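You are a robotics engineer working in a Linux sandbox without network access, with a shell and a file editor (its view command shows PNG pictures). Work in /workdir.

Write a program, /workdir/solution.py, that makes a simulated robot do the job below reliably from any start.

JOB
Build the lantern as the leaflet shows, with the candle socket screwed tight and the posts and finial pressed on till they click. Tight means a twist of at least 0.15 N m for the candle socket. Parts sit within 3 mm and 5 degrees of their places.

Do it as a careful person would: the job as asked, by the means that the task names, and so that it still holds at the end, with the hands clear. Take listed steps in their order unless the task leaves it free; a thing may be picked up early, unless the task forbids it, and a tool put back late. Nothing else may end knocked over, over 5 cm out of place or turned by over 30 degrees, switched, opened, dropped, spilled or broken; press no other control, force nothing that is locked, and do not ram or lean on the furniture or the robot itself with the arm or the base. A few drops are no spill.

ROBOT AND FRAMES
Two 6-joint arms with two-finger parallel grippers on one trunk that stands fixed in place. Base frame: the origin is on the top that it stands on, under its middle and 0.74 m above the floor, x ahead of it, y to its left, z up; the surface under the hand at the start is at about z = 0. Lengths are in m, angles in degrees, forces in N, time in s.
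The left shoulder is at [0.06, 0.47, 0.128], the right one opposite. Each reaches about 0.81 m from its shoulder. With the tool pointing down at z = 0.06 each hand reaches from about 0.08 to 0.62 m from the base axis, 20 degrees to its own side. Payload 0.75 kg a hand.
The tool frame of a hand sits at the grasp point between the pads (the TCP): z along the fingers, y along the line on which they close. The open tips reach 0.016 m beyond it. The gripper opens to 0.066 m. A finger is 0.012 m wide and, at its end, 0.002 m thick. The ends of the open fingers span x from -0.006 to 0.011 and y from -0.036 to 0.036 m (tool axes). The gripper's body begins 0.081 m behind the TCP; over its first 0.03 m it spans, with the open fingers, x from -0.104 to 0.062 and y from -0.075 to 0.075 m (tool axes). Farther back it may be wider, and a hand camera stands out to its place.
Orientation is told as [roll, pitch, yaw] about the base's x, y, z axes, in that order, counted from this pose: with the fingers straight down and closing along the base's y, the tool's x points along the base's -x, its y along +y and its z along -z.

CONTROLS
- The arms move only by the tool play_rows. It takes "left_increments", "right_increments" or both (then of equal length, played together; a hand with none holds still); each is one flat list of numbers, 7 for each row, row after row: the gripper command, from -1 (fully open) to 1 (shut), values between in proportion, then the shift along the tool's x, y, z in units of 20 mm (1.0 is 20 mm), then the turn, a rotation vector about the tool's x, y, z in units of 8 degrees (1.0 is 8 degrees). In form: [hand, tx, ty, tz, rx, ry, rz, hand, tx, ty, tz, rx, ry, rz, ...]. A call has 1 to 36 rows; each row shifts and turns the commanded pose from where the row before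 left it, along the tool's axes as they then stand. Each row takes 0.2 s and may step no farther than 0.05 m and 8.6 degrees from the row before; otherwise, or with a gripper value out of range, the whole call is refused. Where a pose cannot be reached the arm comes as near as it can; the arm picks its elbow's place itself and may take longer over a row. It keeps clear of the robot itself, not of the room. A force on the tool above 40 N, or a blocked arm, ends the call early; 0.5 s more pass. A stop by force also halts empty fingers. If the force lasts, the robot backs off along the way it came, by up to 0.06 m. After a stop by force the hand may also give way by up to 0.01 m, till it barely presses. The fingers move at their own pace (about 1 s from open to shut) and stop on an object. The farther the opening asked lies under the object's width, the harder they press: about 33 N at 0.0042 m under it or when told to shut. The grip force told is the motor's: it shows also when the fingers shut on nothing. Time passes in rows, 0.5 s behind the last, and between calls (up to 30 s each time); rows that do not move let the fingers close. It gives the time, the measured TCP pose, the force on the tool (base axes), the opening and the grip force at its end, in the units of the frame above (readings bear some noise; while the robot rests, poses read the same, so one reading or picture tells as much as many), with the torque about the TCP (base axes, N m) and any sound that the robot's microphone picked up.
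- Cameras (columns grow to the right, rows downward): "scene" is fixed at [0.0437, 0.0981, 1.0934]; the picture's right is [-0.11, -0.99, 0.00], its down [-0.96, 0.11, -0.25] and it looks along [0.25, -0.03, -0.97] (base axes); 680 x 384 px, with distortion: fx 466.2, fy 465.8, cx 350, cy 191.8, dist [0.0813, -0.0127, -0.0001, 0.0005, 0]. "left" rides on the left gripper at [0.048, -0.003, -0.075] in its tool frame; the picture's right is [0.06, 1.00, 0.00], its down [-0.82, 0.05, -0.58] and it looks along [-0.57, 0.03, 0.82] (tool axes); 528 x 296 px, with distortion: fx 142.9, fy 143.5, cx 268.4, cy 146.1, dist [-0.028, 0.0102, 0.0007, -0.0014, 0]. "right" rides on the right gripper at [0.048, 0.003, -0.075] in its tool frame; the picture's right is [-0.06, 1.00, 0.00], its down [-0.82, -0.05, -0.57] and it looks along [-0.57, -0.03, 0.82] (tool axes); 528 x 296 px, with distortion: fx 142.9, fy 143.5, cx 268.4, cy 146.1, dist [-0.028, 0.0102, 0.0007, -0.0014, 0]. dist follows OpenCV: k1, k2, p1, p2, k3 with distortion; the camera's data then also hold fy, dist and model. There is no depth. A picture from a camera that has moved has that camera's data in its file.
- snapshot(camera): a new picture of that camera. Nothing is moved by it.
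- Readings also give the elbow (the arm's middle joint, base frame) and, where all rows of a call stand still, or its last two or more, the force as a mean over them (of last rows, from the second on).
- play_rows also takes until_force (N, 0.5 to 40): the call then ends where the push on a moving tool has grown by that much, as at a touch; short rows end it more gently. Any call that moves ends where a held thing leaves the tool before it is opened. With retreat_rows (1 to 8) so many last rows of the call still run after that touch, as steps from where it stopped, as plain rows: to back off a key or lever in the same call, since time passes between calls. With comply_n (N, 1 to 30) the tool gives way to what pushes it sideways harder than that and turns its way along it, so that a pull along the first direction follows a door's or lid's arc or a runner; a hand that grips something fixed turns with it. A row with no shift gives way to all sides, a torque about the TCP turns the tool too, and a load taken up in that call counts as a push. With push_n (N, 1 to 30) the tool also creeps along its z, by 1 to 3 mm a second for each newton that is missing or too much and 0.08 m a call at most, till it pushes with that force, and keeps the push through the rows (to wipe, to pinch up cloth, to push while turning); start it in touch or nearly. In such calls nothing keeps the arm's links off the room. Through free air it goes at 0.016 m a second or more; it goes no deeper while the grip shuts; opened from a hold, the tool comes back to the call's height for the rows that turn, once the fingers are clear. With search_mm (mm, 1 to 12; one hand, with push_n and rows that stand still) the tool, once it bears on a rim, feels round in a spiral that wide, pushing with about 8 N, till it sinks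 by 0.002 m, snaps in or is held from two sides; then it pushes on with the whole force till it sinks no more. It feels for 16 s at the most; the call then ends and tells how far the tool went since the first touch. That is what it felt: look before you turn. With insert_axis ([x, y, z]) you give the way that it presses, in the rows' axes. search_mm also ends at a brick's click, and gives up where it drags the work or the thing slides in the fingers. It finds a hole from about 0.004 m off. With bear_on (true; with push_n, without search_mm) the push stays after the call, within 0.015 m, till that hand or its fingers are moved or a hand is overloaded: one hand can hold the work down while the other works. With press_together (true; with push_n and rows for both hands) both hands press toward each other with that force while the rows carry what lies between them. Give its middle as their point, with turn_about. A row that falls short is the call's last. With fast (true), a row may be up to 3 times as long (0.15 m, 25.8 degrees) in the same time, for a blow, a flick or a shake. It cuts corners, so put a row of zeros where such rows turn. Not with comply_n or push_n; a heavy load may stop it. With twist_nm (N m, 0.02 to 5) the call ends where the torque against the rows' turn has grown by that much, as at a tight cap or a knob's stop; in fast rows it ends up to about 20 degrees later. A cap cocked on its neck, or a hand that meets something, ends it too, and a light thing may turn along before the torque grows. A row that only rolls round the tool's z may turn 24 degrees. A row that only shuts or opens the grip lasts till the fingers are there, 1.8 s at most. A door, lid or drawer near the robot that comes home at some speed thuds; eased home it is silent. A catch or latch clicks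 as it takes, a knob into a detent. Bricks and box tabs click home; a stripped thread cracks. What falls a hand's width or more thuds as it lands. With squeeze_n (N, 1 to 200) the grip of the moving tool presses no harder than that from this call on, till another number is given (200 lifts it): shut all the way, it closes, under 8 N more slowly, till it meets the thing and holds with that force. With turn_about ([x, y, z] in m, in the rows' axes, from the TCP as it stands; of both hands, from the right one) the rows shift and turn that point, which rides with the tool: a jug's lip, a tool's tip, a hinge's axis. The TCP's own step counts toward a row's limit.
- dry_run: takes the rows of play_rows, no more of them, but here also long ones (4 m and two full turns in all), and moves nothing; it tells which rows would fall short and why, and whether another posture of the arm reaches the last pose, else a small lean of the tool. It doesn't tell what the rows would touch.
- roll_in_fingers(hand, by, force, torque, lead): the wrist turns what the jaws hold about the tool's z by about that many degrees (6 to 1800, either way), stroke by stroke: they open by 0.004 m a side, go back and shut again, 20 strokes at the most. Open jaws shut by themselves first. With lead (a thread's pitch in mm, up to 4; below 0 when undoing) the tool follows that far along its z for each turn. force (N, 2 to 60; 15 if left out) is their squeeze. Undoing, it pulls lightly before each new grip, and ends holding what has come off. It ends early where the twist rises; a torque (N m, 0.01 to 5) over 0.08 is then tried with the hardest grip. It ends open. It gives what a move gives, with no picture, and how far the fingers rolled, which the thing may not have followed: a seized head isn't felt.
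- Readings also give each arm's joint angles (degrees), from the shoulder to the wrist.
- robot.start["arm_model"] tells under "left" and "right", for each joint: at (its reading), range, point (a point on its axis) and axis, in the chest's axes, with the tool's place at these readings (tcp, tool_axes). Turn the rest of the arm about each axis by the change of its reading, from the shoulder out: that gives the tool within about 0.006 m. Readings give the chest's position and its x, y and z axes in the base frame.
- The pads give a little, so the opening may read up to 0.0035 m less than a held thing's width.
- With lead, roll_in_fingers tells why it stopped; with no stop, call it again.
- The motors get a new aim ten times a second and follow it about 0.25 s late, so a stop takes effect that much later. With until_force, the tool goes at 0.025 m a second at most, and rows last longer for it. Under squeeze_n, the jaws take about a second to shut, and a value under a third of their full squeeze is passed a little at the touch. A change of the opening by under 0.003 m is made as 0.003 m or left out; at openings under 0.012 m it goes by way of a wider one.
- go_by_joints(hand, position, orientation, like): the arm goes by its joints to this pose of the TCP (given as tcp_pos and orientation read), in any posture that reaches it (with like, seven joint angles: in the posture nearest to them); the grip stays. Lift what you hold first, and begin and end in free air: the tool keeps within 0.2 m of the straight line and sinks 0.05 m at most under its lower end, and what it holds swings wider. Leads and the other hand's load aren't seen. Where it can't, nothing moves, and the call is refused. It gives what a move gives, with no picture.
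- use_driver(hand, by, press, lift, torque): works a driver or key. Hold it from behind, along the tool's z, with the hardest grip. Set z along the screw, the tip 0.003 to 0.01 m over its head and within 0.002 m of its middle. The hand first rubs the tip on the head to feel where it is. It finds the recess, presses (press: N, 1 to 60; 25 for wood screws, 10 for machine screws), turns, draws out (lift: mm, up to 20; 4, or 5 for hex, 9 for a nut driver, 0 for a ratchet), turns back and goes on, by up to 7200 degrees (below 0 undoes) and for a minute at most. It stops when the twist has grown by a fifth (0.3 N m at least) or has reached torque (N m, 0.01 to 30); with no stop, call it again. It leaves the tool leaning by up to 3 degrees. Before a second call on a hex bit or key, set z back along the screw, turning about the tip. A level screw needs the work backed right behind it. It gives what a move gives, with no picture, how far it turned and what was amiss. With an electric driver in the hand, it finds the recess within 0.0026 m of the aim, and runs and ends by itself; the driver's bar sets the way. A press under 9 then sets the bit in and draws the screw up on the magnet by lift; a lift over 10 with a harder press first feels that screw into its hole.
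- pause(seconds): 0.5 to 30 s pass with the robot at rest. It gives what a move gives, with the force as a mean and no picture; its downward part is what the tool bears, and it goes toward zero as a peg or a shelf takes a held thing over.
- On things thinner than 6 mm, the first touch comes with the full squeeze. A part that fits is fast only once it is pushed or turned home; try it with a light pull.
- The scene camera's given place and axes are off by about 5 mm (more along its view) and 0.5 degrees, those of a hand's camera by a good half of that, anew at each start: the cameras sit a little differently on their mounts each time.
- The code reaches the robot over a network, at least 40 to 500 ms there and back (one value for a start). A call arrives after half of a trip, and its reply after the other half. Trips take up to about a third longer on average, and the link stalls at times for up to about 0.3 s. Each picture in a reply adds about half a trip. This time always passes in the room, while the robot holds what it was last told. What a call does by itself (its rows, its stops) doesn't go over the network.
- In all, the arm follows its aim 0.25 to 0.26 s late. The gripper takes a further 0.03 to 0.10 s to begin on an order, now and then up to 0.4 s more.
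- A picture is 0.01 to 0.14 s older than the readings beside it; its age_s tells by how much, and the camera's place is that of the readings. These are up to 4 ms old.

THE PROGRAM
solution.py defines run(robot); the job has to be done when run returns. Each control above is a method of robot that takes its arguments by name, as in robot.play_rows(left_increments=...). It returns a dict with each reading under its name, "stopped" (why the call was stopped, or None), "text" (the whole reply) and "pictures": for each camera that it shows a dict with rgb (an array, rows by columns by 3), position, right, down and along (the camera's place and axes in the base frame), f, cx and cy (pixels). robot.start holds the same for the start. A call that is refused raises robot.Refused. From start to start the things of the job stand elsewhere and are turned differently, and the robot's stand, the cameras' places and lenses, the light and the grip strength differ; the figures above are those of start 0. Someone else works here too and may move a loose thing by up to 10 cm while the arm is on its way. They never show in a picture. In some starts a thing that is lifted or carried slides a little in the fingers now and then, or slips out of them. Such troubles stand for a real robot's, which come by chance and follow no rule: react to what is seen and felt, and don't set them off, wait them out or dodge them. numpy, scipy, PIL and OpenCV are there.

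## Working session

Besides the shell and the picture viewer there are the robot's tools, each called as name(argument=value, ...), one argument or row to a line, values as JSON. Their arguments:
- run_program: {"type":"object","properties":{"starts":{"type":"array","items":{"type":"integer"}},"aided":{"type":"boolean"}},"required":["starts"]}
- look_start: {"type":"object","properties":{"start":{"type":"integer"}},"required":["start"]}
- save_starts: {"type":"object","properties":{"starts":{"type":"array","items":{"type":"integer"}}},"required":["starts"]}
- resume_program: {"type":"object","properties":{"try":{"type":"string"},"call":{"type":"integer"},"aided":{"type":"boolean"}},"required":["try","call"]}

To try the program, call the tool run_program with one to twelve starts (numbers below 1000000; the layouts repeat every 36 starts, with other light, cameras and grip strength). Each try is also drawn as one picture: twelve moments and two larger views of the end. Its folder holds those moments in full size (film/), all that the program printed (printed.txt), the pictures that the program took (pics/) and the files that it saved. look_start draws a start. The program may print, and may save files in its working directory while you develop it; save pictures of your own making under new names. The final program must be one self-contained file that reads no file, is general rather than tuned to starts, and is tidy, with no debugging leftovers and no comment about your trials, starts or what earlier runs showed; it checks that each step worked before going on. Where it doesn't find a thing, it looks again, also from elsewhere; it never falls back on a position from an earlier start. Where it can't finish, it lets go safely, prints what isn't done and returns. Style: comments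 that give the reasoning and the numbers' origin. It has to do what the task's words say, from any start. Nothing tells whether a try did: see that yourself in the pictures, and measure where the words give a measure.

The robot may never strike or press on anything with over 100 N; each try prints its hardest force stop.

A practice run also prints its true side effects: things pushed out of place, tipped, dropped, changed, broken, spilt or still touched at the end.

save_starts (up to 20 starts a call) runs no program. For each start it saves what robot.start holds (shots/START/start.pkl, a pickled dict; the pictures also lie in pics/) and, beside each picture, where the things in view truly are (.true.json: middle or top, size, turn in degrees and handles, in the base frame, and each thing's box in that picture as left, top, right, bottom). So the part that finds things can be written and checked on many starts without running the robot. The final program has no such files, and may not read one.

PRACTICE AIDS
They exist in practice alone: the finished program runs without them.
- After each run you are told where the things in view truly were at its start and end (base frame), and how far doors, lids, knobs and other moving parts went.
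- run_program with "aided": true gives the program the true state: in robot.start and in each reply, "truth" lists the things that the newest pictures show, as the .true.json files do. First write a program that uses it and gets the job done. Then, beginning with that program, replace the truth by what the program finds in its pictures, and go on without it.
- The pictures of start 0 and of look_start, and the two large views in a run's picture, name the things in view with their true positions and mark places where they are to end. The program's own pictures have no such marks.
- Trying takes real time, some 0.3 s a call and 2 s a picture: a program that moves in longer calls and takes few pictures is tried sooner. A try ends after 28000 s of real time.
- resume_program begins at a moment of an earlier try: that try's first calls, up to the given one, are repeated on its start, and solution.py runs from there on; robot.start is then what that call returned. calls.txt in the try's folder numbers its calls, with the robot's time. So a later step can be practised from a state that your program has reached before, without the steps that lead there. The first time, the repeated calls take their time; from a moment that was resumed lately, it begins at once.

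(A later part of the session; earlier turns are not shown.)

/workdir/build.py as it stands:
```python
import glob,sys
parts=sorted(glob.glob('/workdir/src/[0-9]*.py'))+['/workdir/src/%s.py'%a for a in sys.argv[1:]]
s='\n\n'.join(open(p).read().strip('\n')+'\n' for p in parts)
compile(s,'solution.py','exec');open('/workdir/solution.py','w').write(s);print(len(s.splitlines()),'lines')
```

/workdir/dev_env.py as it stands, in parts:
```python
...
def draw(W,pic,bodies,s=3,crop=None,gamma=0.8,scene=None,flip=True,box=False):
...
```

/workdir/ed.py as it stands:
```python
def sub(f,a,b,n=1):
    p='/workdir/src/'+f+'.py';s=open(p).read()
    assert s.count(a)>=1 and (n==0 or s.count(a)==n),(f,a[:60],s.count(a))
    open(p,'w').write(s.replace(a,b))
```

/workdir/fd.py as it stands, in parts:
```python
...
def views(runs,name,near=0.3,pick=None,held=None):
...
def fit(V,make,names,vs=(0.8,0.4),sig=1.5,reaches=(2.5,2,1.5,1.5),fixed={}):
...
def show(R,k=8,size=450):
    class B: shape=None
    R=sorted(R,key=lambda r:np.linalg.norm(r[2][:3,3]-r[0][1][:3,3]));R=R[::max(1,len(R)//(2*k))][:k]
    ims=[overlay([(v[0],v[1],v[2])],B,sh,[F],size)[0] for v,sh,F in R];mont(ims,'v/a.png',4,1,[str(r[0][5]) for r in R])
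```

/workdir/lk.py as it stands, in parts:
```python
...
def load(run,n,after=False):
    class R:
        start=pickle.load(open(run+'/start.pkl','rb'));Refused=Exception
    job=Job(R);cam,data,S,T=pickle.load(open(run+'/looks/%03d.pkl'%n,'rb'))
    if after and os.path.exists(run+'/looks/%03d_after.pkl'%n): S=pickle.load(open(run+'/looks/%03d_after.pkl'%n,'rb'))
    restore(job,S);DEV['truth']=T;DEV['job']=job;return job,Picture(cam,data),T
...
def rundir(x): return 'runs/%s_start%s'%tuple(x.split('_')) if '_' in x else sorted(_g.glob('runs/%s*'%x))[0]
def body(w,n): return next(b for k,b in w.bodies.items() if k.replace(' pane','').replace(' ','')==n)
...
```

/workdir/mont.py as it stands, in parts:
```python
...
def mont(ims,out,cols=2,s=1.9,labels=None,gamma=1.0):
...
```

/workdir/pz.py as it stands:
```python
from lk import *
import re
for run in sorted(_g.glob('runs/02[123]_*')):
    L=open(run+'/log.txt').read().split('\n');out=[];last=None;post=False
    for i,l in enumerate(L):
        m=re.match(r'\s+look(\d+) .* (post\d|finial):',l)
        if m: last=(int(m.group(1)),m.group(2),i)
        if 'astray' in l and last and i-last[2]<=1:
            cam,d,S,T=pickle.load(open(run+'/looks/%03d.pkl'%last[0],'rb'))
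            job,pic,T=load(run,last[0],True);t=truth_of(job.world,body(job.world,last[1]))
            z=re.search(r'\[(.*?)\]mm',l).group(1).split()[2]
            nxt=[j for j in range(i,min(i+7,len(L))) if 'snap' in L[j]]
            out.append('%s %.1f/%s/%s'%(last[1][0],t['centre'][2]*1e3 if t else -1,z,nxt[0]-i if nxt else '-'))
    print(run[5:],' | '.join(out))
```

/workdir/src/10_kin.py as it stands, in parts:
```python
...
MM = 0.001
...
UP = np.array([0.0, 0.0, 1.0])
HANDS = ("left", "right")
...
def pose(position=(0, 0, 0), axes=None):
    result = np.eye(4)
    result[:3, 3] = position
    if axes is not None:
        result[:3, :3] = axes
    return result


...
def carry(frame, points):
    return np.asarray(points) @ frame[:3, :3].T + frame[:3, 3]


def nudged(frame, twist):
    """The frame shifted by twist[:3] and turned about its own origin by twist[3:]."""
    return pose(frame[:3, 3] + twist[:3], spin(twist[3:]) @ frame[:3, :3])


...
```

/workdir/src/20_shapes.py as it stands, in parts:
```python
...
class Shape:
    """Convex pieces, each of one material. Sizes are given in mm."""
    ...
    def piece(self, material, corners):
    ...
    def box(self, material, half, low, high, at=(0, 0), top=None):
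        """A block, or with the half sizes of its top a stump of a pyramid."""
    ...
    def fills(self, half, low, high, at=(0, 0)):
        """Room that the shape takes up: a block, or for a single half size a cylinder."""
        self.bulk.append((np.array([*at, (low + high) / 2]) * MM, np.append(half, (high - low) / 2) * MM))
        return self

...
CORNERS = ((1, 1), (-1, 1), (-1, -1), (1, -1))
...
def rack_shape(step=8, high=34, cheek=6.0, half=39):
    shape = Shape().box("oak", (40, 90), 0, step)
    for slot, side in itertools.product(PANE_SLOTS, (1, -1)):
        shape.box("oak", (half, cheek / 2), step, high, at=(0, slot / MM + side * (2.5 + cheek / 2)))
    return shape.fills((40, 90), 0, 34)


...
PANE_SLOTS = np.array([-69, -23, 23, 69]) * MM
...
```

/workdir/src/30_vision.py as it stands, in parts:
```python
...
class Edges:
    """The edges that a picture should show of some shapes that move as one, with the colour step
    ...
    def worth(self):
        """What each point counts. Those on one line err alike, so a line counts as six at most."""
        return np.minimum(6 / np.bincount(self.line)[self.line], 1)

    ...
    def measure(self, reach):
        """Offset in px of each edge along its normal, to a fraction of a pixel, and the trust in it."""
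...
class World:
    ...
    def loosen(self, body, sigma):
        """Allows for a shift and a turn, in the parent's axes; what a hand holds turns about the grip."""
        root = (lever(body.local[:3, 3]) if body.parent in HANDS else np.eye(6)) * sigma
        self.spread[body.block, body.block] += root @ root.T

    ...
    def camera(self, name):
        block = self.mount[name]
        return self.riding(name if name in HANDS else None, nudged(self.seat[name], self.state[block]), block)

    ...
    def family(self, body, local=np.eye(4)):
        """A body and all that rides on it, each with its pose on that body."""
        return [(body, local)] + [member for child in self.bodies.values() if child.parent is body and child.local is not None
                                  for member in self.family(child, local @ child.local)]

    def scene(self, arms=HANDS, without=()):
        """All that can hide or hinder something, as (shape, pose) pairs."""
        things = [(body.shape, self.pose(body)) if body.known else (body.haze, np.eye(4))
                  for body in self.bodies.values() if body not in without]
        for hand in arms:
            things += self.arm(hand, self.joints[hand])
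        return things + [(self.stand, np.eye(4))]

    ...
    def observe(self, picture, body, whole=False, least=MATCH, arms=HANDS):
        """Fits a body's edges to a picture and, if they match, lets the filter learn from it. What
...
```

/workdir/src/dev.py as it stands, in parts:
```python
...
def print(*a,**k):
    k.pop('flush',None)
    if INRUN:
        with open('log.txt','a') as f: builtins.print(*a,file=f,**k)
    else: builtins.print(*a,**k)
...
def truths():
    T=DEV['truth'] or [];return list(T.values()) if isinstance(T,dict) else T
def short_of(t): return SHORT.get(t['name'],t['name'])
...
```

View /workdir/v/a.png

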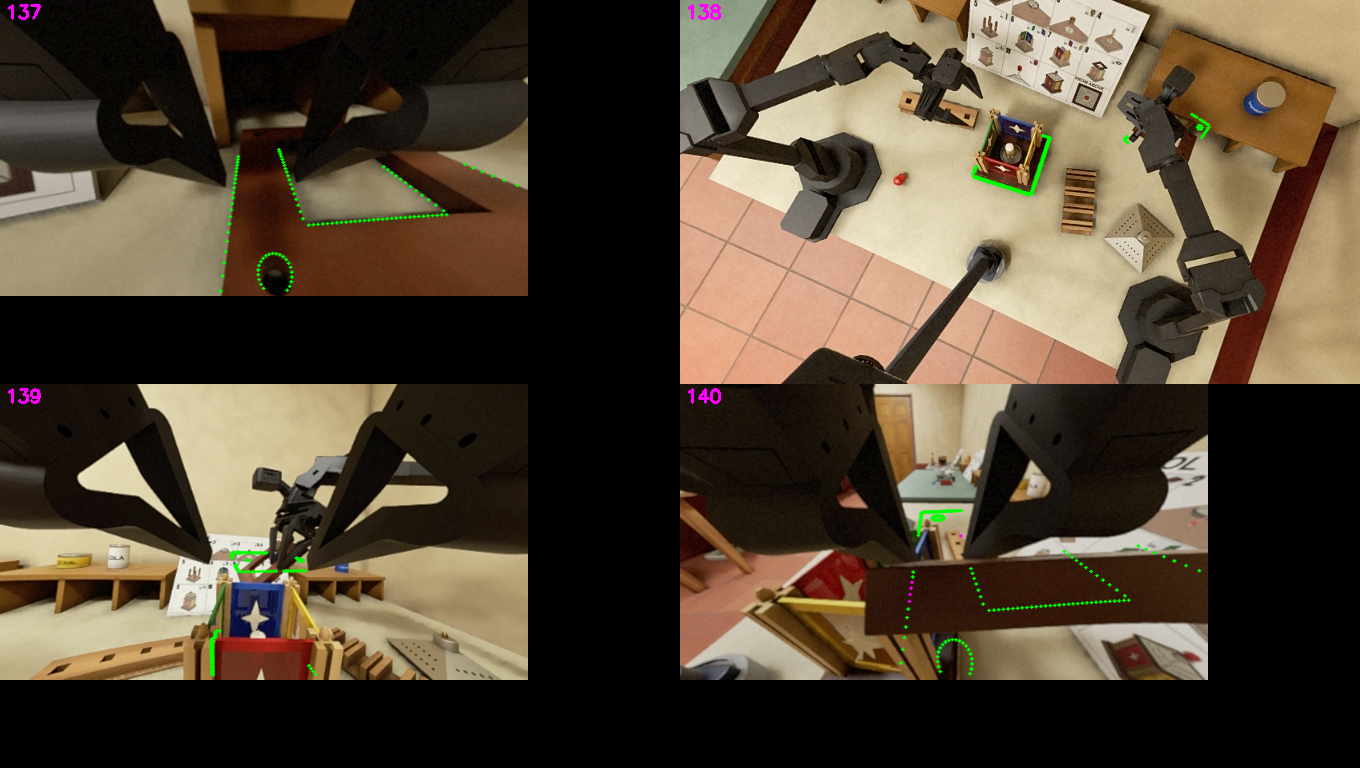

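```bash
cd /workdir; export OMP_NUM_THREADS=1 OPENBLAS_NUM_THREADS=1; sed -i 's/^import re/import re,glob as _g/' pz.py; python3 pz.py
```

```text
021_start14 
021_start2 p 101.0/2.8/1 | p 101.0/2.9/1 | p 101.0/2.8/1 | p 101.0/1.4/1 | f 255.0/1.4/2
021_start23 p 101.0/2.0/3 | p 101.0/1.5/4 | p 101.0/3.2/1 | p 101.0/1.1/1 | f 255.0/2.0/2
021_start9 p 101.0/2.3/1 | p 102.0/-2.6/1 | p 101.0/1.2/1 | p 101.0/0.9/1 | f 255.0/1.9/2
022_start0 p 101.0/2.6/5 | p 101.0/1.5/1 | p 101.0/0.8/1 | p 101.0/1.4/1 | f 256.0/2.2/2
022_start1 p 101.0/1.7/1 | p 101.0/1.9/1 | p 101.0/2.3/1 | p 101.0/1.5/1 | f 256.0/2.2/2
022_start10 p 101.0/1.6/1 | p 101.0/2.1/1 | p 101.0/1.6/2 | p 101.0/1.3/1
022_start14 p 101.0/2.2/1 | p 101.0/1.8/1 | p 101.0/3.6/1 | p 101.0/1.1/1 | f 255.0/2.1/2
022_start26 p 101.0/2.4/1 | p 101.0/1.3/1 | p 102.0/2.8/1 | p 101.0/1.0/1
022_start28 p 101.0/1.2/1 | p 101.0/1.9/1 | p 102.0/2.4/1 | p 101.0/0.9/1
022_start4 p 101.0/1.7/1 | p 101.0/1.0/1 | p 101.0/0.3/1 | f 255.0/1.9/2
022_start5 p 101.0/1.9/1 | p 101.0/1.3/2 | p 101.0/0.6/1 | p 101.0/0.9/1
023_start11 p 101.0/1.2/1 | p 101.0/1.0/1 | p 101.0/0.2/1 | p 101.0/1.4/1
023_start12 p 101.0/2.1/1 | p 101.0/2.1/1 | p 101.0/1.9/1 | p 101.0/0.9/1 | f 255.0/2.0/2
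023_start13 p 101.0/1.9/1 | p 101.0/1.1/1 | p 101.0/1.2/1 | p 101.0/0.4/1 | f 255.0/2.1/2
023_start15 p 101.0/-0.3/1 | p 101.0/2.3/1 | p 101.0/1.4/1 | p 101.0/0.7/1
023_start3 
023_start6 p 101.0/1.7/1 | p 100.0/0.8/1 | p 101.0/0.9/1 | p 101.0/0.7/1 | f 255.0/1.7/2
023_start7 p 100.0/0.1/-
023_start8 p 101.0/2.0/1 | p 101.0/1.4/1 | p 101.0/2.6/1 | p 101.0/0.8/1 | f 255.0/1.8/2
```

```bash
cd /workdir; export OMP_NUM_THREADS=1 OPENBLAS_NUM_THREADS=1; cat > t1.py <<'E'
from lk import *
for k in (137,138):
    job,pic,T=load('runs/023_start15',k,True);w=job.world
    print(k,[(t['name'],np.round(t['centre'],3).tolist(),t['yaw'],t.get('size')) for t in truths() if 'frame' in t['name']])
    print(' shelves',w.pose(job.shelves)[:3,3]*1e3,'frame corners x max',carry(w.pose(job.frame),job.frame.shape.corners)[:,0].max()*1e3,w.pose(job.frame)[:3,3]*1e3)
print({short_of(t) for t in truths()})
job,pic,T=load('runs/023_start15',138,True);w=job.world
im=draw(w,pic,[job.shelves,job.frame],s=4,box=False,flip=False)[40*4:240*4,400*4:680*4]
cv2.imwrite('v/a.png',im[...,::-1] if False else im)
E
python3 t1.py; grep -n "def mont" -A12 dev_env.py | head -30
```

```text
137 [('top frame', [0.477, -0.275, 0.007], -102.0, [0.144, 0.144, 0.013])]
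 shelves [545.7 -69.5  -0.1] frame corners x max 559.8557863392844 [ 474.9 -277.6    0.2]
138 [('top frame', [0.47, -0.274, 0.141], -102.0, [0.144, 0.144, 0.013])]
 shelves [545.7 -69.5  -0.1] frame corners x max 554.4829347855141 [ 468.9 -277.8  137.5]
{'red pane', 'rack', 'base', 'green pane', 'socket', 'yellow pane', 'dish', 'frame', 'post', 'roof', 'blue pane', 'candle', 'finial'}
```

```bash
cd /workdir; grep -n "rack" runs/023_start11/log.txt | grep -v search | tail -22 | cut -c1-170 | sed -E 's/base:[^ ]* [^ ]* [^ ]* [^ ]*//' ; for r in 12 13 6 8; do echo "-- $r"; grep "rack:" runs/023_start$r/log.txt | sed -E 's/.*look([0-9]+) (.) .*rack:([0-9.]+)[^ ]* [^ ]* [^ ]* [^ ]*( (red|green|blue|yellow):([0-9.]+))?.*/\1\2:\3\/\6/' | tr '\n' ' '; done
```

```text
502:  look128 r  rack:0.20(0.1 0.0d)E[-1.3 0.8 -0.1] yellow:0.39(0.0 0.0d)E[-0.1 0.7 -0.3]
503:  the rack is not where it was
504:TROUBLE the rack is not where it was 
505: FIND rack
508:  look130 r  rack:0.49(0.1 0.0d)E[-1.5 0.8 -0.1] frame:0.82(0.1 0.1d)E[-2.4 -0.5 -0.5] roof:0.76(0.3 0.1d)E[-1.6 0.0 -0.4]
511:  look131 r  rack:0.36(0.0 0.0d)E[-1.4 0.3 -0.1] roof:0.95(0.2 0.0d)E[-1.3 -0.6 -0.4]
517:  look133 r  rack:0.45(0.0 0.0d)E[-2.1 0.5 0.2] frame:0.87(0.1 0.2d)E[-2.5 -0.5 -0.5] roof:0.76(0.2 0.0d)E[-1.6 -0.3 -0.4]
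520:  look134 r  rack:0.30(0.0 0.0d)E[-2.0 0.2 0.2] roof:0.96(0.1 0.0d)E[-1.5 -0.7 -0.4]
626:  the rack is nowhere to be seen
627:TROUBLE the rack is nowhere to be seen regrip
632:  look194 r  rack:0.25(0.0 0.0d)E[-2.1 1.0 -0.3] yellow:0.37(0.0 0.0d)E[-0.9 0.8 -0.5]
633:  the rack is not where it was
634:TROUBLE the rack is not where it was 
635: FIND rack
638:  look196 r  rack:0.37(0.0 0.0d)E[-2.0 0.9 -0.3] frame:0.84(0.2 0.3d)E[-3.1 -0.9 -0.5] roof:0.73(0.3 0.0d)E[-1.9 -0.0 -0.6]
640:  look197 r  rack:0.32(0.0 0.0d)E[-2.0 0.9 -0.3] roof:0.96(0.0 0.1d)E[-1.9 -0.0 -0.6]
644:  look199 r  rack:0.48(0.0 0.0d)E[-1.5 1.1 0.1] frame:0.90(0.1 0.1d)E[-3.5 -1.2 -0.5] roof:0.84(0.0 0.0d)E[-2.0 0.1 -0.6]
646:  look200 r  rack:0.31(0.0 0.0d)E[-1.5 1.1 0.1] roof:0.96(0.0 0.0d)E[-2.0 0.1 -0.6]
747:  the rack is nowhere to be seen
748:TROUBLE the rack is nowhere to be seen regrip
753:  look260 r  rack:0.31(0.0 0.0d)E[-2.2 1.3 -0.4] yellow:0.42(0.0 0.0d)E[-1.1 1.0 -0.6]
754:  the rack is not where it was
-- 12
3l:0.70/ 4l:0.80/ 5l:0.79/ 7r:0.78/ 8r:0.62/ 9r:0.49/ 10r:0.66/ 12l:0.71/ 13l:0.36/ 17l:0.80/ 95l:0.74/0.99 106l:0.56/0.89 118r:0.36/0.21 120r:0.48/ 121r:0.65/ 123r:0.46/0.39 134r:0.51/0.48 -- 13
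3l:0.54/ 4l:0.69/ 5l:0.71/ 7r:0.63/ 8r:0.43/ 9r:0.43/ 10r:0.50/ 11l:0.45/ 12l:0.90/ 92l:0.69/0.97 103r:0.33/0.72 114r:0.40/0.47 116r:0.44/ 117r:0.60/ 119r:0.10/0.18 130l:0.99/0.95 -- 6
3l:0.82/ 4l:0.76/ 5l:0.59/ 6r:0.92/ 7r:0.93/ 9r:0.67/ 10l:0.59/ 11l:0.60/ 88l:0.62/0.91 99l:0.66/0.78 110l:0.73/0.99 121l:0.48/0.82 -- 8
3l:0.69/ 5l:0.74/ 7r:0.82/ 8r:0.88/ 9r:0.61/ 10r:0.61/ 11l:0.82/ 12l:0.83/ 94l:0.63/0.92 105l:0.80/0.99 116r:0.60/0.94 127r:0.92/0.93 
```

```bash
cd /workdir; export OMP_NUM_THREADS=1 OPENBLAS_NUM_THREADS=1; python3 lk.py 023_11 128,130,131,023_13:119,023_12:118,023_13:8 rack 200 && echo ok
```

```text
ok
```

View /workdir/v/a.png

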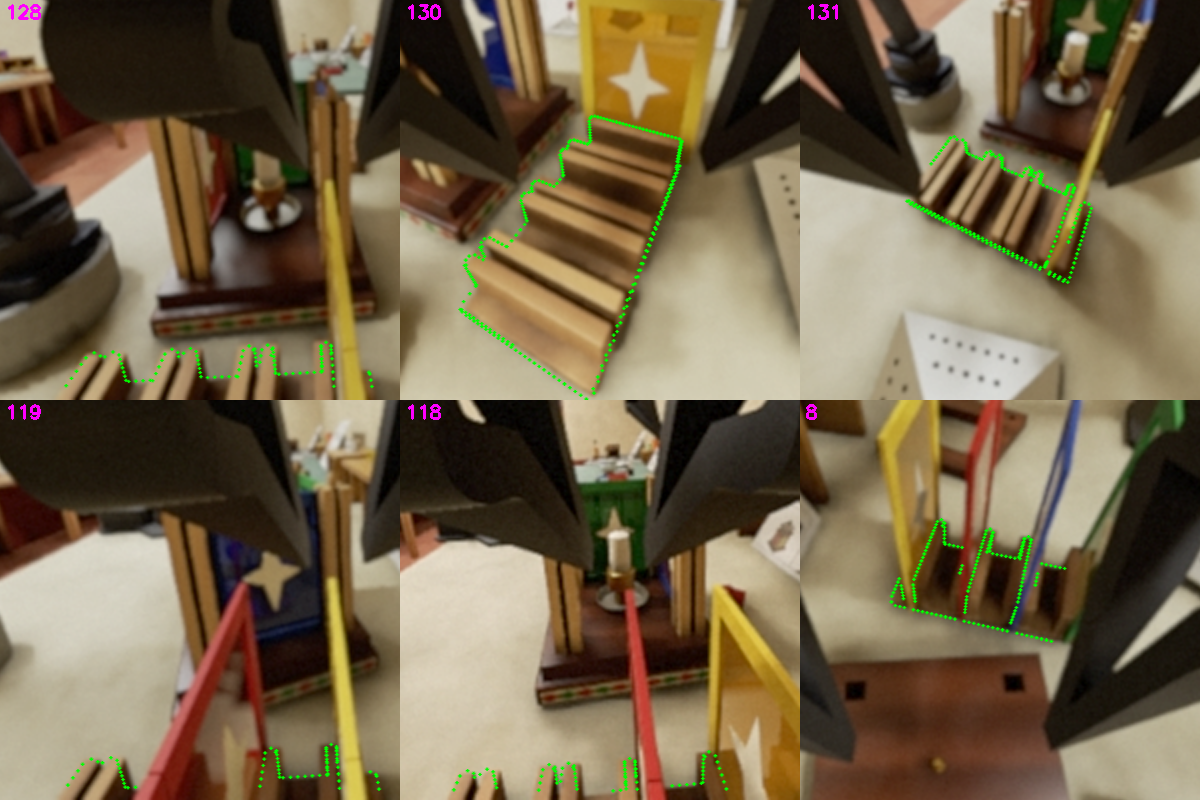

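```bash
cd /workdir; export OMP_NUM_THREADS=1 OPENBLAS_NUM_THREADS=1; cat > diag.py <<'E'
# python3 diag.py RUN:n,... body box : edges after a forced fit; green ok, red offset, blue no trust
from lk import *
ims=[];box=int(sys.argv[3]);items=[x.split(':') for x in sys.argv[1].split(',')]
for r,n in items:
    job,pic,T=load(rundir(r),int(n));w=job.world;b=body(w,sys.argv[2])
    w.loosen(b,b.give);sh=w.observe(pic,b,least=0.05)
    fam=[(m,l) for m,l in w.family(b) if m is b or m.fast or b.rough]
    cam=w.camera(pic.camera)[0];fr=nudged(w.pose(b),w.state[w.slack])
    e=Edges(pic,cam,[(m.shape,l) for m,l in fam],fr,w.scene(HANDS,[m for m,_ in fam]))
    off,tr=e.measure(1.5);wt=e.worth()*~e.crease;wt/=wt.sum()
    print(r,n,'share %.2f'%sh,'untrusted %.2f'%(wt@(tr<=.35)),'off %.2f'%(wt@((tr>.35)&(abs(off)>=.8))),'n',len(e))
    s=500//box;im=cv2.resize(pic.rgb.astype(np.uint8),None,fx=s,fy=s,interpolation=cv2.INTER_CUBIC)
    for p,o,t,c in zip(e.pixel,off,tr,e.crease):
        if not c: cv2.circle(im,tuple(np.round((p+.5)*s).astype(int).tolist()),1,(0,80,255) if t<=.35 else (255,0,0) if abs(o)>=.8 else (0,255,0),-1)
    c=e.pixel.mean(0);x0,y0=np.clip(c-box/2,0,pic.size-box).astype(int);im=im[y0*s:(y0+box)*s,x0*s:(x0+box)*s]
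    ims.append(im[::-1,::-1] if pic.camera!='scene' else im)
mont(ims,'v/a.png',cols=3,s=1,labels=[n for r,n in items])
E
python3 diag.py 023_11:128,023_11:130,023_11:131,023_13:119,023_12:118,023_13:8 rack 160
```

```text
023_11 128 share 0.18 untrusted 0.65 off 0.14 n 242
023_11 130 share 0.49 untrusted 0.32 off 0.18 n 348
023_11 131 share 0.30 untrusted 0.57 off 0.12 n 351
023_13 119 share 0.19 untrusted 0.83 off 0.03 n 352
023_12 118 share 0.37 untrusted 0.55 off 0.07 n 279
023_13 8 share 0.41 untrusted 0.33 off 0.25 n 443
```

View /workdir/v/a.png

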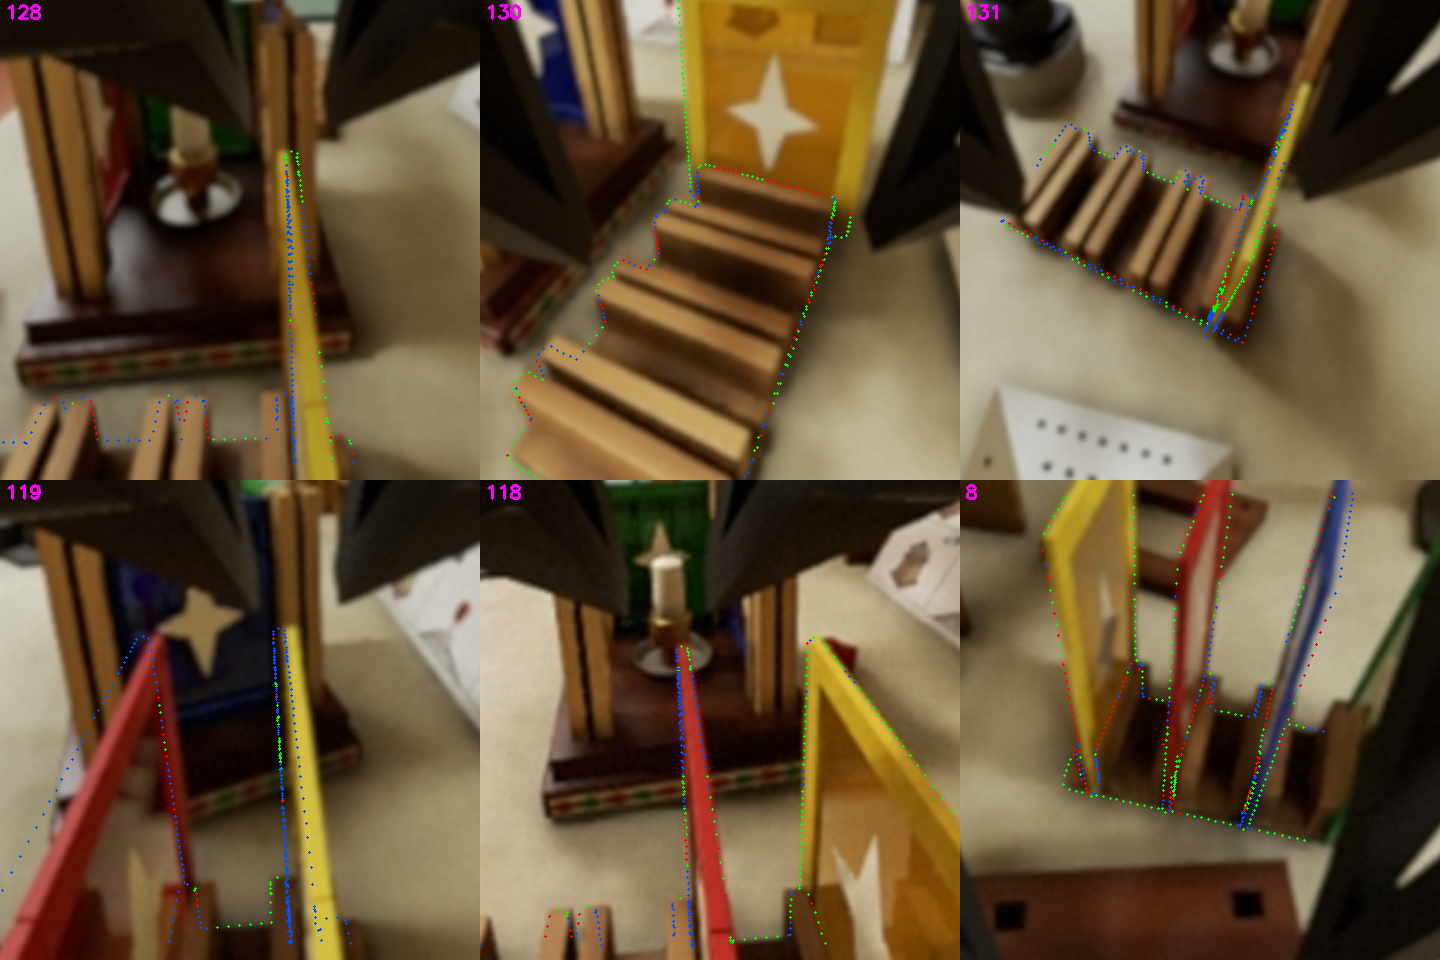

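```bash
cd /workdir; cat fd.py; cat rg.py; sed -n 1,40p mock.py
```

```text
# refit shape dims from the looks of runs: python3 fd.py
from lk import *
from scipy.spatial import cKDTree
src=open('fitdims.py').read();exec(src[src.index('def dense'):])
import inspect
def views(runs,name,near=0.3,pick=None,held=None):
    V=[]
    for rn in runs:
        run=rundir(rn);N=len([f for f in os.listdir(run+'/looks') if 'after' not in f])
        cal={d[-1]:d for d in pickle.load(open(run+'/cal3.pkl','rb'))} if os.path.exists(run+'/cal3.pkl') else {}
        for n in range(1,N+1):
            if not os.path.exists(run+'/looks/%03d.pkl'%n) or (pick and not pick(n)): continue
            if n not in cal and not os.path.exists(run+'/looks/%03d_after.pkl'%n): continue
            job,pic,T=load(run,n,True);w=job.world
            if pic.camera=='scene': continue
            cam=w.camera(pic.camera)[0]
            if n in cal:
                cam=cal[n][2]
                for k,v in true_poses(T).items():
                    if k[:4]!='post' and k not in PANES and k!='rack': w.bodies[k].local=v
            for b in w.bodies.values():
                if (b.name==name or (name=='post' and b.name[:4]=='post') or (name=='pane' and b.name in PANES)) and b.local is not None and np.linalg.norm(w.pose(b)[:3,3]-cam[:3,3])<near:
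                    if held is None or held==(b.parent in HANDS): V.append((pic,cam,w.scene(without=[b]),w.pose(b),b.name,(rn,n)))
    return V
def fit(V,make,names,vs=(0.8,0.4),sig=1.5,reaches=(2.5,2,1.5,1.5),fixed={}):
    D0={k:v.default for k,v in inspect.signature(make).parameters.items()};D0.update(fixed)
    p0=np.array([D0[k] for k in names],float);p=p0.copy();vt=np.zeros((len(V),6));sv=np.r_[[vs[0]*MM]*3,[vs[1]*DEG]*3];m=len(p)
    mk=lambda p,nm:make(*([nm] if 'colour' in D0 else []),**{**fixed,**dict(zip(names,p))})
    for reach in reaches:
        S={nm:[mk(p+0.05*np.eye(m+1)[k,1:],nm) for k in range(m+1)] for nm in set(v[4] for v in V)};R=[]
        for j,(pic,cam,scene,frame,nm,_) in enumerate(V):
            sh=S[nm][0];F=nudged(frame,vt[j]);e=Edges(pic,cam,[(sh,np.eye(4))],F,scene)
            if len(e)<15: continue
            off,tr=e.measure(reach);J=np.einsum('ni,nij->nj',e.normal,e.motion);eye=carry(inverse(F),cam[:3,3])
            pts0,dr0=dense(sh,eye);i0=cKDTree(np.c_[pts0,dr0*0.01]).query(np.c_[e.local,e.along*0.01])[1]
            D=np.stack([(((dense(s2,eye)[0][i0]-pts0[i0])@F[:3,:3].T)*J[:,:3]).sum(1)/0.05 for s2 in S[nm][1:]],1)
            R.append((j,D,J,off,tr/.3**2/max(1,tr.sum()/40),tr))
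        x=np.zeros(m);y={r[0]:np.zeros(6) for r in R}
        for _ in range(5):
            H=np.eye(m)/sig**2;g=-(p-p0)/sig**2;K={}
            for j,D,J,off,w,tr in R:
                w=w/(1+((off-D@x-J@y[j])/(.25*reach))**2);Hj=np.linalg.inv(J.T@(w[:,None]*J)+np.diag(sv**-2.));C=D.T@(w[:,None]*J);gj=J.T@(w*off)-vt[j]/sv**2
                H+=D.T@(w[:,None]*D)-C@Hj@C.T;g+=D.T@(w*off)-C@Hj@gj;K[j]=(Hj,C,gj)
            x=np.linalg.solve(H,g);y={j:Hj@(gj-C.T@x) for j,(Hj,C,gj) in K.items()}
        p+=x
        for j in y: vt[j]+=y[j]
    sh=[np.mean((np.abs(off-D@x-J@y[j])<.8)&(tr>.35)) for j,D,J,off,w,tr in R]
    print(make.__name__,len(R),' '.join('%s=%.2f(%.2f)'%a for a in zip(names,p,np.sqrt(np.diag(np.linalg.inv(H))))),'share %.2f'%np.mean(sh),flush=True)
    return [(V[j],mk(p,V[j][4]),nudged(V[j][3],vt[j])) for j in y]
def show(R,k=8,size=450):
    class B: shape=None
    R=sorted(R,key=lambda r:np.linalg.norm(r[2][:3,3]-r[0][1][:3,3]));R=R[::max(1,len(R)//(2*k))][:k]
    ims=[overlay([(v[0],v[1],v[2])],B,sh,[F],size)[0] for v,sh,F in R];mont(ims,'v/a.png',4,1,[str(r[0][5]) for r in R])
# regression: shares and merits of things on the table in logged hand looks
from lk import *
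import glob
res={}
for run in sorted(glob.glob('runs/02[12]_*')):
  if 'start10' in run or run.endswith('021_start14'): continue
  last=pickle.load(open(run+'/cp_3.pkl','rb'))['k']
  for n in range(3,last):
    if not os.path.exists(run+'/looks/%03d_after.pkl'%n): continue
    job,pic,T=load(run,n,True);w=job.world
    if pic.camera=='scene': continue
    for b in job.eyes.standing():
      t=truth_of(w,b)
      if t is None or np.linalg.norm(centre(w,b)-t['centre'])>.012 or miss(w.pose(b),w.camera(pic.camera)[0])[0]>.33: continue
      if b.large and n%3: continue
      sv=w.save();w.loosen(b,.5*b.give);sh=w.observe(pic,b,least=.2)
      if sh is not None: res.setdefault(b.name,[]).append((sh,Search(w,pic,b).merit(sh) if not b.large else 0))
      w.restore(sv)
for k,v in sorted(res.items()):
  v=np.array(v);print('%-7s n%3d share'%(k,len(v)),np.percentile(v[:,0],[5,15,50]).round(2).tolist(),'<.55: %d'%(v[:,0]<.55).sum(),'merit',np.percentile(v[:,1],[5,15,50]).round(2).tolist())
# kinematic dry run of the whole job on true layouts: python3 mock.py 0 1 2
from dev_env import *
import feas,traceback
lean=lambda T:int(round(np.arccos(np.clip(-T[2,2],-1,1))/DEG*(1 if T[2,0]<=1e-6 else -1)))
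class Mock:
    class Refused(Exception): pass
    def __init__(s,i):
        s.start=start(i);s.cmd={h:read_pose(s.start,h) for h in HANDS};s.q={h:solve(h,s.cmd[h]) for h in HANDS};s.w={h:OPEN for h in HANDS};s.t=0;s.turn=0;s.calls=0;s.gap=1
    def play_rows(s,**k):
        h='left' if 'left_increments' in k else 'right';rows=np.reshape(k[h+'_increments'],(-1,7));assert 1<=len(rows)<=36;stopped=None
        for r in rows:
            assert np.linalg.norm(r[1:4])*.02<=.05 and np.linalg.norm(r[4:])*8<=(24 if not r[1:6].any() else 8.6)
            s.cmd[h]=s.cmd[h]@pose(r[1:4]*.02,spin(r[4:]*8*DEG));q=solve(h,s.cmd[h]);d=q-s.q[h];s.q[h]+=np.sign(d)*np.maximum(abs(d)-lag(q),0)
            s.t+=.3 if 'twist_nm' in k else max(.2,np.linalg.norm(r[1:4])*.02/.025) if 'until_force' in k else .2
            if 'twist_nm' in k:
                s.turn+=r[6]*8
                if s.turn>1080: stopped='grew';s.cmd[h]=forward(h,s.q[h]);break
        s.t+=1.1;s.calls+=1
        s.w[h]=OPEN*(1-rows[-1,0])/2 or s.how.width-1.5*MM
        out=dict(stopped=stopped,heard='snap',time=s.t)
        for g in HANDS:
            T=forward(g,s.q[g]);out[g+'_tcp_pos']=T[:3,3];out[g+'_orientation']=Rotation.from_matrix(T[:3,:3]@FINGERS_DOWN).as_euler('xyz',degrees=True);out[g+'_width']=s.w[g]
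        return out
def look(self,hand,*bodies,**k):
    self.robot.t+=.5;self.confirmed.update(dict.fromkeys(bodies,1));return {b:1. for b in bodies if b is not None and not b.fast}
Eyes.look=look;Eyes.check_table=lambda s:None;Eyes.see_fingers=lambda s,p:None
def overlook(self,*a):
    W=self.robot.W
    for k,b in W.bodies.items():
        if k in self.world.bodies: self.world.put(self.world.bodies[k],W.pose(b),doubt(1,0,1,0))
Eyes.overlook=overlook
_ap=Job.approach
def ap(self,part,how,hand,grip): self.arms.robot.how=how;return _ap(self,part,how,hand,grip)
Job.approach=ap
_tk=Job.take
def tk(self,part,how,plan): OUT.append('%s:%s%d(%.0f)'%(part.name[:3],plan.hand[0],lean(self.world.pose(part)@plan.grip),plan.cost));return _tk(self,part,how,plan)
Job.take=tk
_sd=Job.set_down
def sd(self,part,how,carrier,place): OUT[-1]+='%d%s'%(lean(self.world.pose(carrier)@place@inverse(part.local)),'' if carrier else 'R');return _sd(self,part,how,carrier,place)
Job.set_down=sd
```

```bash
cd /workdir; export OMP_NUM_THREADS=1 OPENBLAS_NUM_THREADS=1; cat > t2.py <<'E'
from fd import *
import glob
def rack2(step=8, high=34, cheek=6.0, half=39,slit=2.5,wide=40,long=90,pitch=46):
    shape = Shape().box("oak", (wide, long), 0, step)
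    for slot, side in itertools.product(np.array([-1.5,-.5,.5,1.5])*pitch, (1, -1)):
        at=(0, slot + side * (slit + cheek / 2))
        shape.box("oak", (half, cheek / 2), step, high, at=at)
        shape.piece("pine",[(x*half,at[1]+y*cheek/2,z) for x,y in CORNERS for z in (high-.1,high+.05)])
    return shape.fills((40, 90), 0, 34)
V=[]
for r,lo in (('023_11',125),('023_13',110),('023_12',115),('023_6',110),('023_8',112),('022_14',112),('022_0',112)):
    v=views([r],'rack',0.3,pick=lambda n:lo<=n<lo+22);V+=v
print(len(V))
R=fit(V,rack2,['step','high','cheek','half','slit','wide','long','pitch'],vs=(1.5,.5),sig=2,reaches=(2.5,2.5,2,1.5,1.5))
pickle.dump([(r[0][5]) for r in R],open('/tmp/rv.pkl','wb'))
show(R,8,360)
E
python3 t2.py
```

```text
46
rack2 29 step=6.64(0.39) high=33.40(0.28) cheek=8.56(0.03) half=39.79(0.12) slit=3.07(0.02) wide=40.39(0.17) long=90.20(0.20) pitch=45.25(0.09) share 0.83
```

View /workdir/v/a.png

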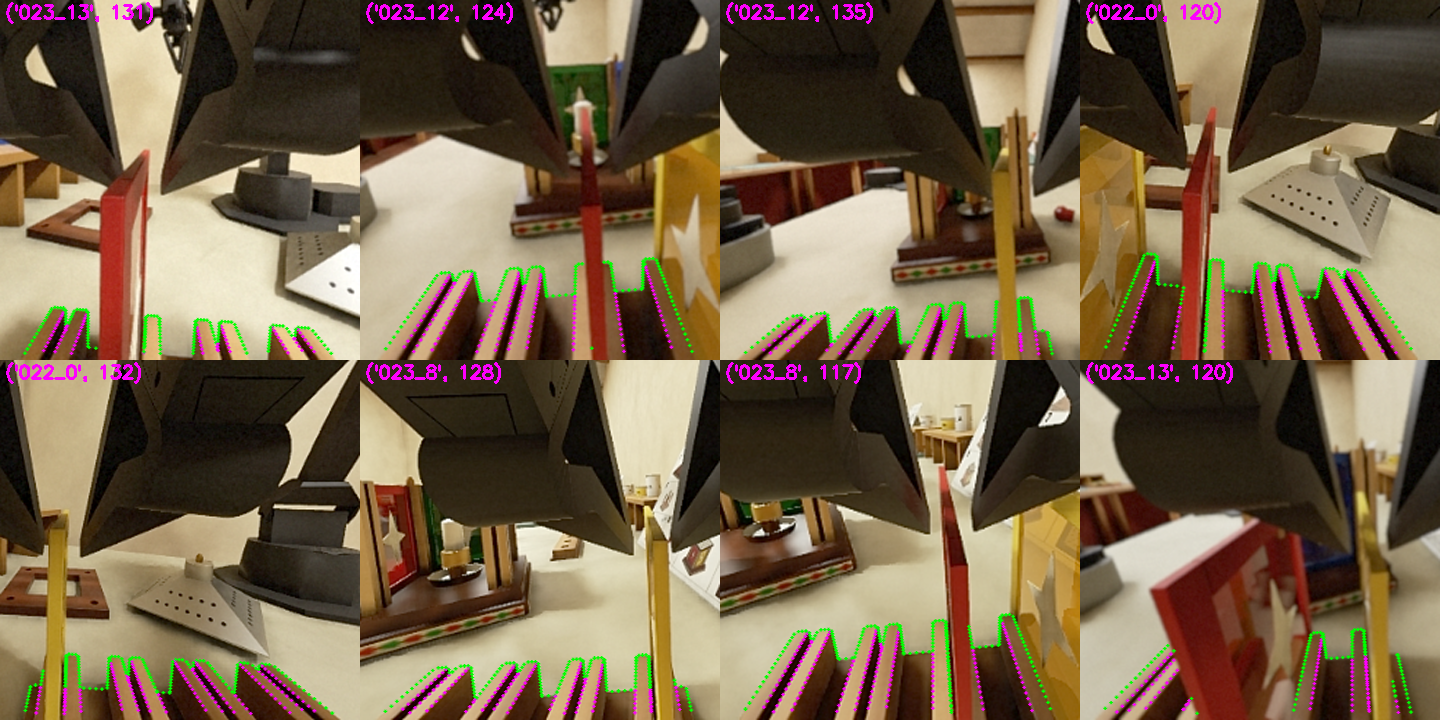

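```bash
cd /workdir; export OMP_NUM_THREADS=1 OPENBLAS_NUM_THREADS=1; cat >> t2.py <<'E'
for r in ('023_11','023_13','023_6'):
    job,pic,T=load(rundir(r),2);P=np.array([t['centre'] for t in truths() if 'pane' in short_of(t)]);print(np.linalg.norm(P[:,None]-P,axis=2).max()/3*1e3,P[:,2])
fit(V,rack2,['step','high','cheek','half','slit','wide','long'],vs=(1.5,.5),sig=2,reaches=(2.5,2.5,2,1.5,1.5),fixed=dict(cheek=8.5,slit=3))
E
sed -i 's/^R=fit/#R=fit/; s/^pickle.dump/#/; s/^show/#show/' t2.py; python3 t2.py; sed -n 41,70p mock.py; grep -n "shelves\|leaflet" feas.py | head
```

```text
46
46.004830664229644 [0.1 0.1 0.1 0.1]
46.043457732885344 [0.1 0.1 0.1 0.1]
45.92264026478539 [0.1 0.1 0.1 0.1]
rack2 29 step=2.76(0.34) high=31.13(0.24) cheek=8.69(0.03) half=40.50(0.10) slit=3.12(0.02) wide=41.95(0.17) long=91.94(0.10) share 0.84
_sw=Job.sweep
def sw(self): r=_sw(self);OUT.append('sw%s%.0f'%(r[0][0],r[2]/DEG));return r
Job.sweep=sw
_lo=lookout
def lookout(*a,**k):
    r=_lo(*a,**k)
    if len(a)>3 and r[0]>5.5: OUT[-1]+='!L%.0f'%min(r[0],99)
    return r
if __name__=='__main__':
  for i in map(int,sys.argv[1:]):
    R=Mock(i);R.W=feas.world(i);OUT=[];t=time.time()
    try:
        job=Job(R)
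        for name,step in job.steps():
            if not job.attempt(step): OUT.append('GAVE UP '+name);break
        job.finish()
    except Exception: traceback.print_exc()
    print(i,' '.join(OUT),'| %.0fs %d calls cpu %.0f'%(R.t,R.calls,time.time()-t),flush=True)
13:        print(add_furniture(W,pic),end=' ');pickle.dump({k:W.pose(W.bodies[k]) for k in('shelves','leaflet')},open(f,'wb'))
18:    print(i,W.pose(B['shelves'])[:2,3].round(3),W.pose(B['leaflet'])[:2,3].round(3),end=' ')
```

```bash
cd /workdir; export OMP_NUM_THREADS=1 OPENBLAS_NUM_THREADS=1; cp -r src src_023; cat > e1.py <<'E'
from ed import sub
sub('20_shapes','''    def box(self, material, half, low, high, at=(0, 0), top=None):
        """A block, or with the half sizes of its top a stump of a pyramid."""''','''    def box(self, material, half, low, high, at=(0, 0), top=None, lid=None):
        """A block, or with the half sizes of its top a stump of a pyramid; lid is its top's own material."""''')
sub('20_shapes','''        return self.piece(material, np.vstack([foot, head]))
''','''        if lid:
            self.piece(lid, np.vstack([head - 0.1 * UP, head + 0.05 * UP]))
        return self.piece(material, np.vstack([foot, head]))
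''')
sub('20_shapes','''def rack_shape(step=8, high=34, cheek=6.0, half=39):
    shape = Shape().box("oak", (40, 90), 0, step)
    for slot, side in itertools.product(PANE_SLOTS, (1, -1)):
        shape.box("oak", (half, cheek / 2), step, high, at=(0, slot / MM + side * (2.5 + cheek / 2)))
''','''def rack_shape():
    """The tops of the slots' cheeks catch the light, and look as pale as pine."""
    shape = Shape().box("oak", (40, 90), 0, 8)
    for slot, side in itertools.product(PANE_SLOTS, (1, -1)):
        shape.box("oak", (40, 4.3), 8, 34, at=(0, slot / MM + side * 7.4), lid="pine")
''')
sub('20_shapes','''.fills((900, 20), 0, 900, at=(0, -790))''','''.fills((900, 20), 0, 900, at=(0, -660))''')
sub('20_shapes','''and the wall on the right, in the base frame."""''','''and the wall on the right at its nearest."""''')
E
python3 e1.py; python3 build.py dev; python3 diag.py 023_11:128,023_11:130,023_11:131,023_13:119,023_12:118,023_13:8 rack 160;  python3 diag.py 023_11:133,023_11:134,023_13:9,023_12:13,023_12:9,023_13:114 rack 160; cat tf3.py | head -30
```

```text
2389 lines
from dev_env import *
import os
def sym_err(n,A,B):
    c=(0,0,.018) if n in('socket','finial') else (0,0,0)
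    d=np.linalg.norm(carry(A,c)[:2]-carry(B,c)[:2])/MM
    if n in('socket','finial'): return d,np.arccos(np.clip(A[:3,2]@B[:3,2],-1,1))/DEG
    per={'base':90,'frame':90,'roof':90,'holder':180,'rack':360}.get(n)
    return d,0 if per is None else abs(((heading(A[:3,0])-heading(B[:3,0]))/DEG+per/2)%per-per/2)
_p=Search.place;M={}
def place(s,*a,**k):
    t=time.time();r=_p(s,*a,**k);M[s.body.name]=(s.merit(1) if r else 0,time.time()-t);return r
Search.place=place
for i in map(int,sys.argv[2:]):
    class R:
        start=start(i)
        def snapshot(camera): return R.start
    job=Job(R);w=job.world;T=true_poses(truth(i));t=time.time();job.eyes.overlook(job.leaflet,job.shelves,float(sys.argv[1]));out=[]
    for b in job.eyes.things:
        if not b.known: out.append(b.name+':none')
        elif b.name in T:
            e=sym_err(b.name,w.pose(b),T[b.name])
            out.append('%s%s%.0f'%(b.name[:3],'!!' if e[0]>32 else '?' if e[1]>30 else '',M[b.name][0]*100))
    print(i,[int(M[k][0]*100) for k in('leaflet','shelves')],' '.join(out),'%.0fs'%(time.time()-t),{k[:3]:int(v[1]) for k,v in M.items()} if i in(0,18) else '',flush=True)Traceback (most recent call last):
  File "/workdir/diag.py", line 5, in <module>
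    job,pic,T=load(rundir(r),int(n));w=job.world;b=body(w,sys.argv[2])
              ~~~~^^^^^^^^^^^^^^^^^^
  File "/workdir/lk.py", line 7, in load
    job=Job(R);cam,data,S,T=pickle.load(open(run+'/looks/%03d.pkl'%n,'rb'))
  File "/workdir/src/70_job.py", line 40, in __init__
    self.arms = Arms(robot, world)
                ~~~~^^^^^^^^^^^^^^
  File "/workdir/src/40_motion.py", line 163, in __init__
    self.rest = {hand: resting_pose(world, hand) for hand in HANDS}
                       ~~~~~~~~~~~~^^^^^^^^^^^^^
  File "/workdir/src/40_motion.py", line 150, in resting_pose
    return min((tool for tool in poses if room.clearance(solve(hand, tool))[0] > 0.03), key=lambda tool: np.isfinite(
        first_hits(world.arm(hand, solve(hand, tool)), eye, unit(spots - eye))[0]).sum())
ValueError: min() iterable argument is empty
Traceback (most recent call last):
  File "/workdir/diag.py", line 5, in <module>
    job,pic,T=load(rundir(r),int(n));w=job.world;b=body(w,sys.argv[2])
              ~~~~^^^^^^^^^^^^^^^^^^
  File "/workdir/lk.py", line 7, in load
    job=Job(R);cam,data,S,T=pickle.load(open(run+'/looks/%03d.pkl'%n,'rb'))
  File "/workdir/src/70_job.py", line 40, in __init__
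    self.arms = Arms(robot, world)
                ~~~~^^^^^^^^^^^^^^
  File "/workdir/src/40_motion.py", line 163, in __init__
    self.rest = {hand: resting_pose(world, hand) for hand in HANDS}
                       ~~~~~~~~~~~~^^^^^^^^^^^^^
  File "/workdir/src/40_motion.py", line 150, in resting_pose
    return min((tool for tool in poses if room.clearance(solve(hand, tool))[0] > 0.03), key=lambda tool: np.isfinite(
ValueError: min() iterable argument is empty
```

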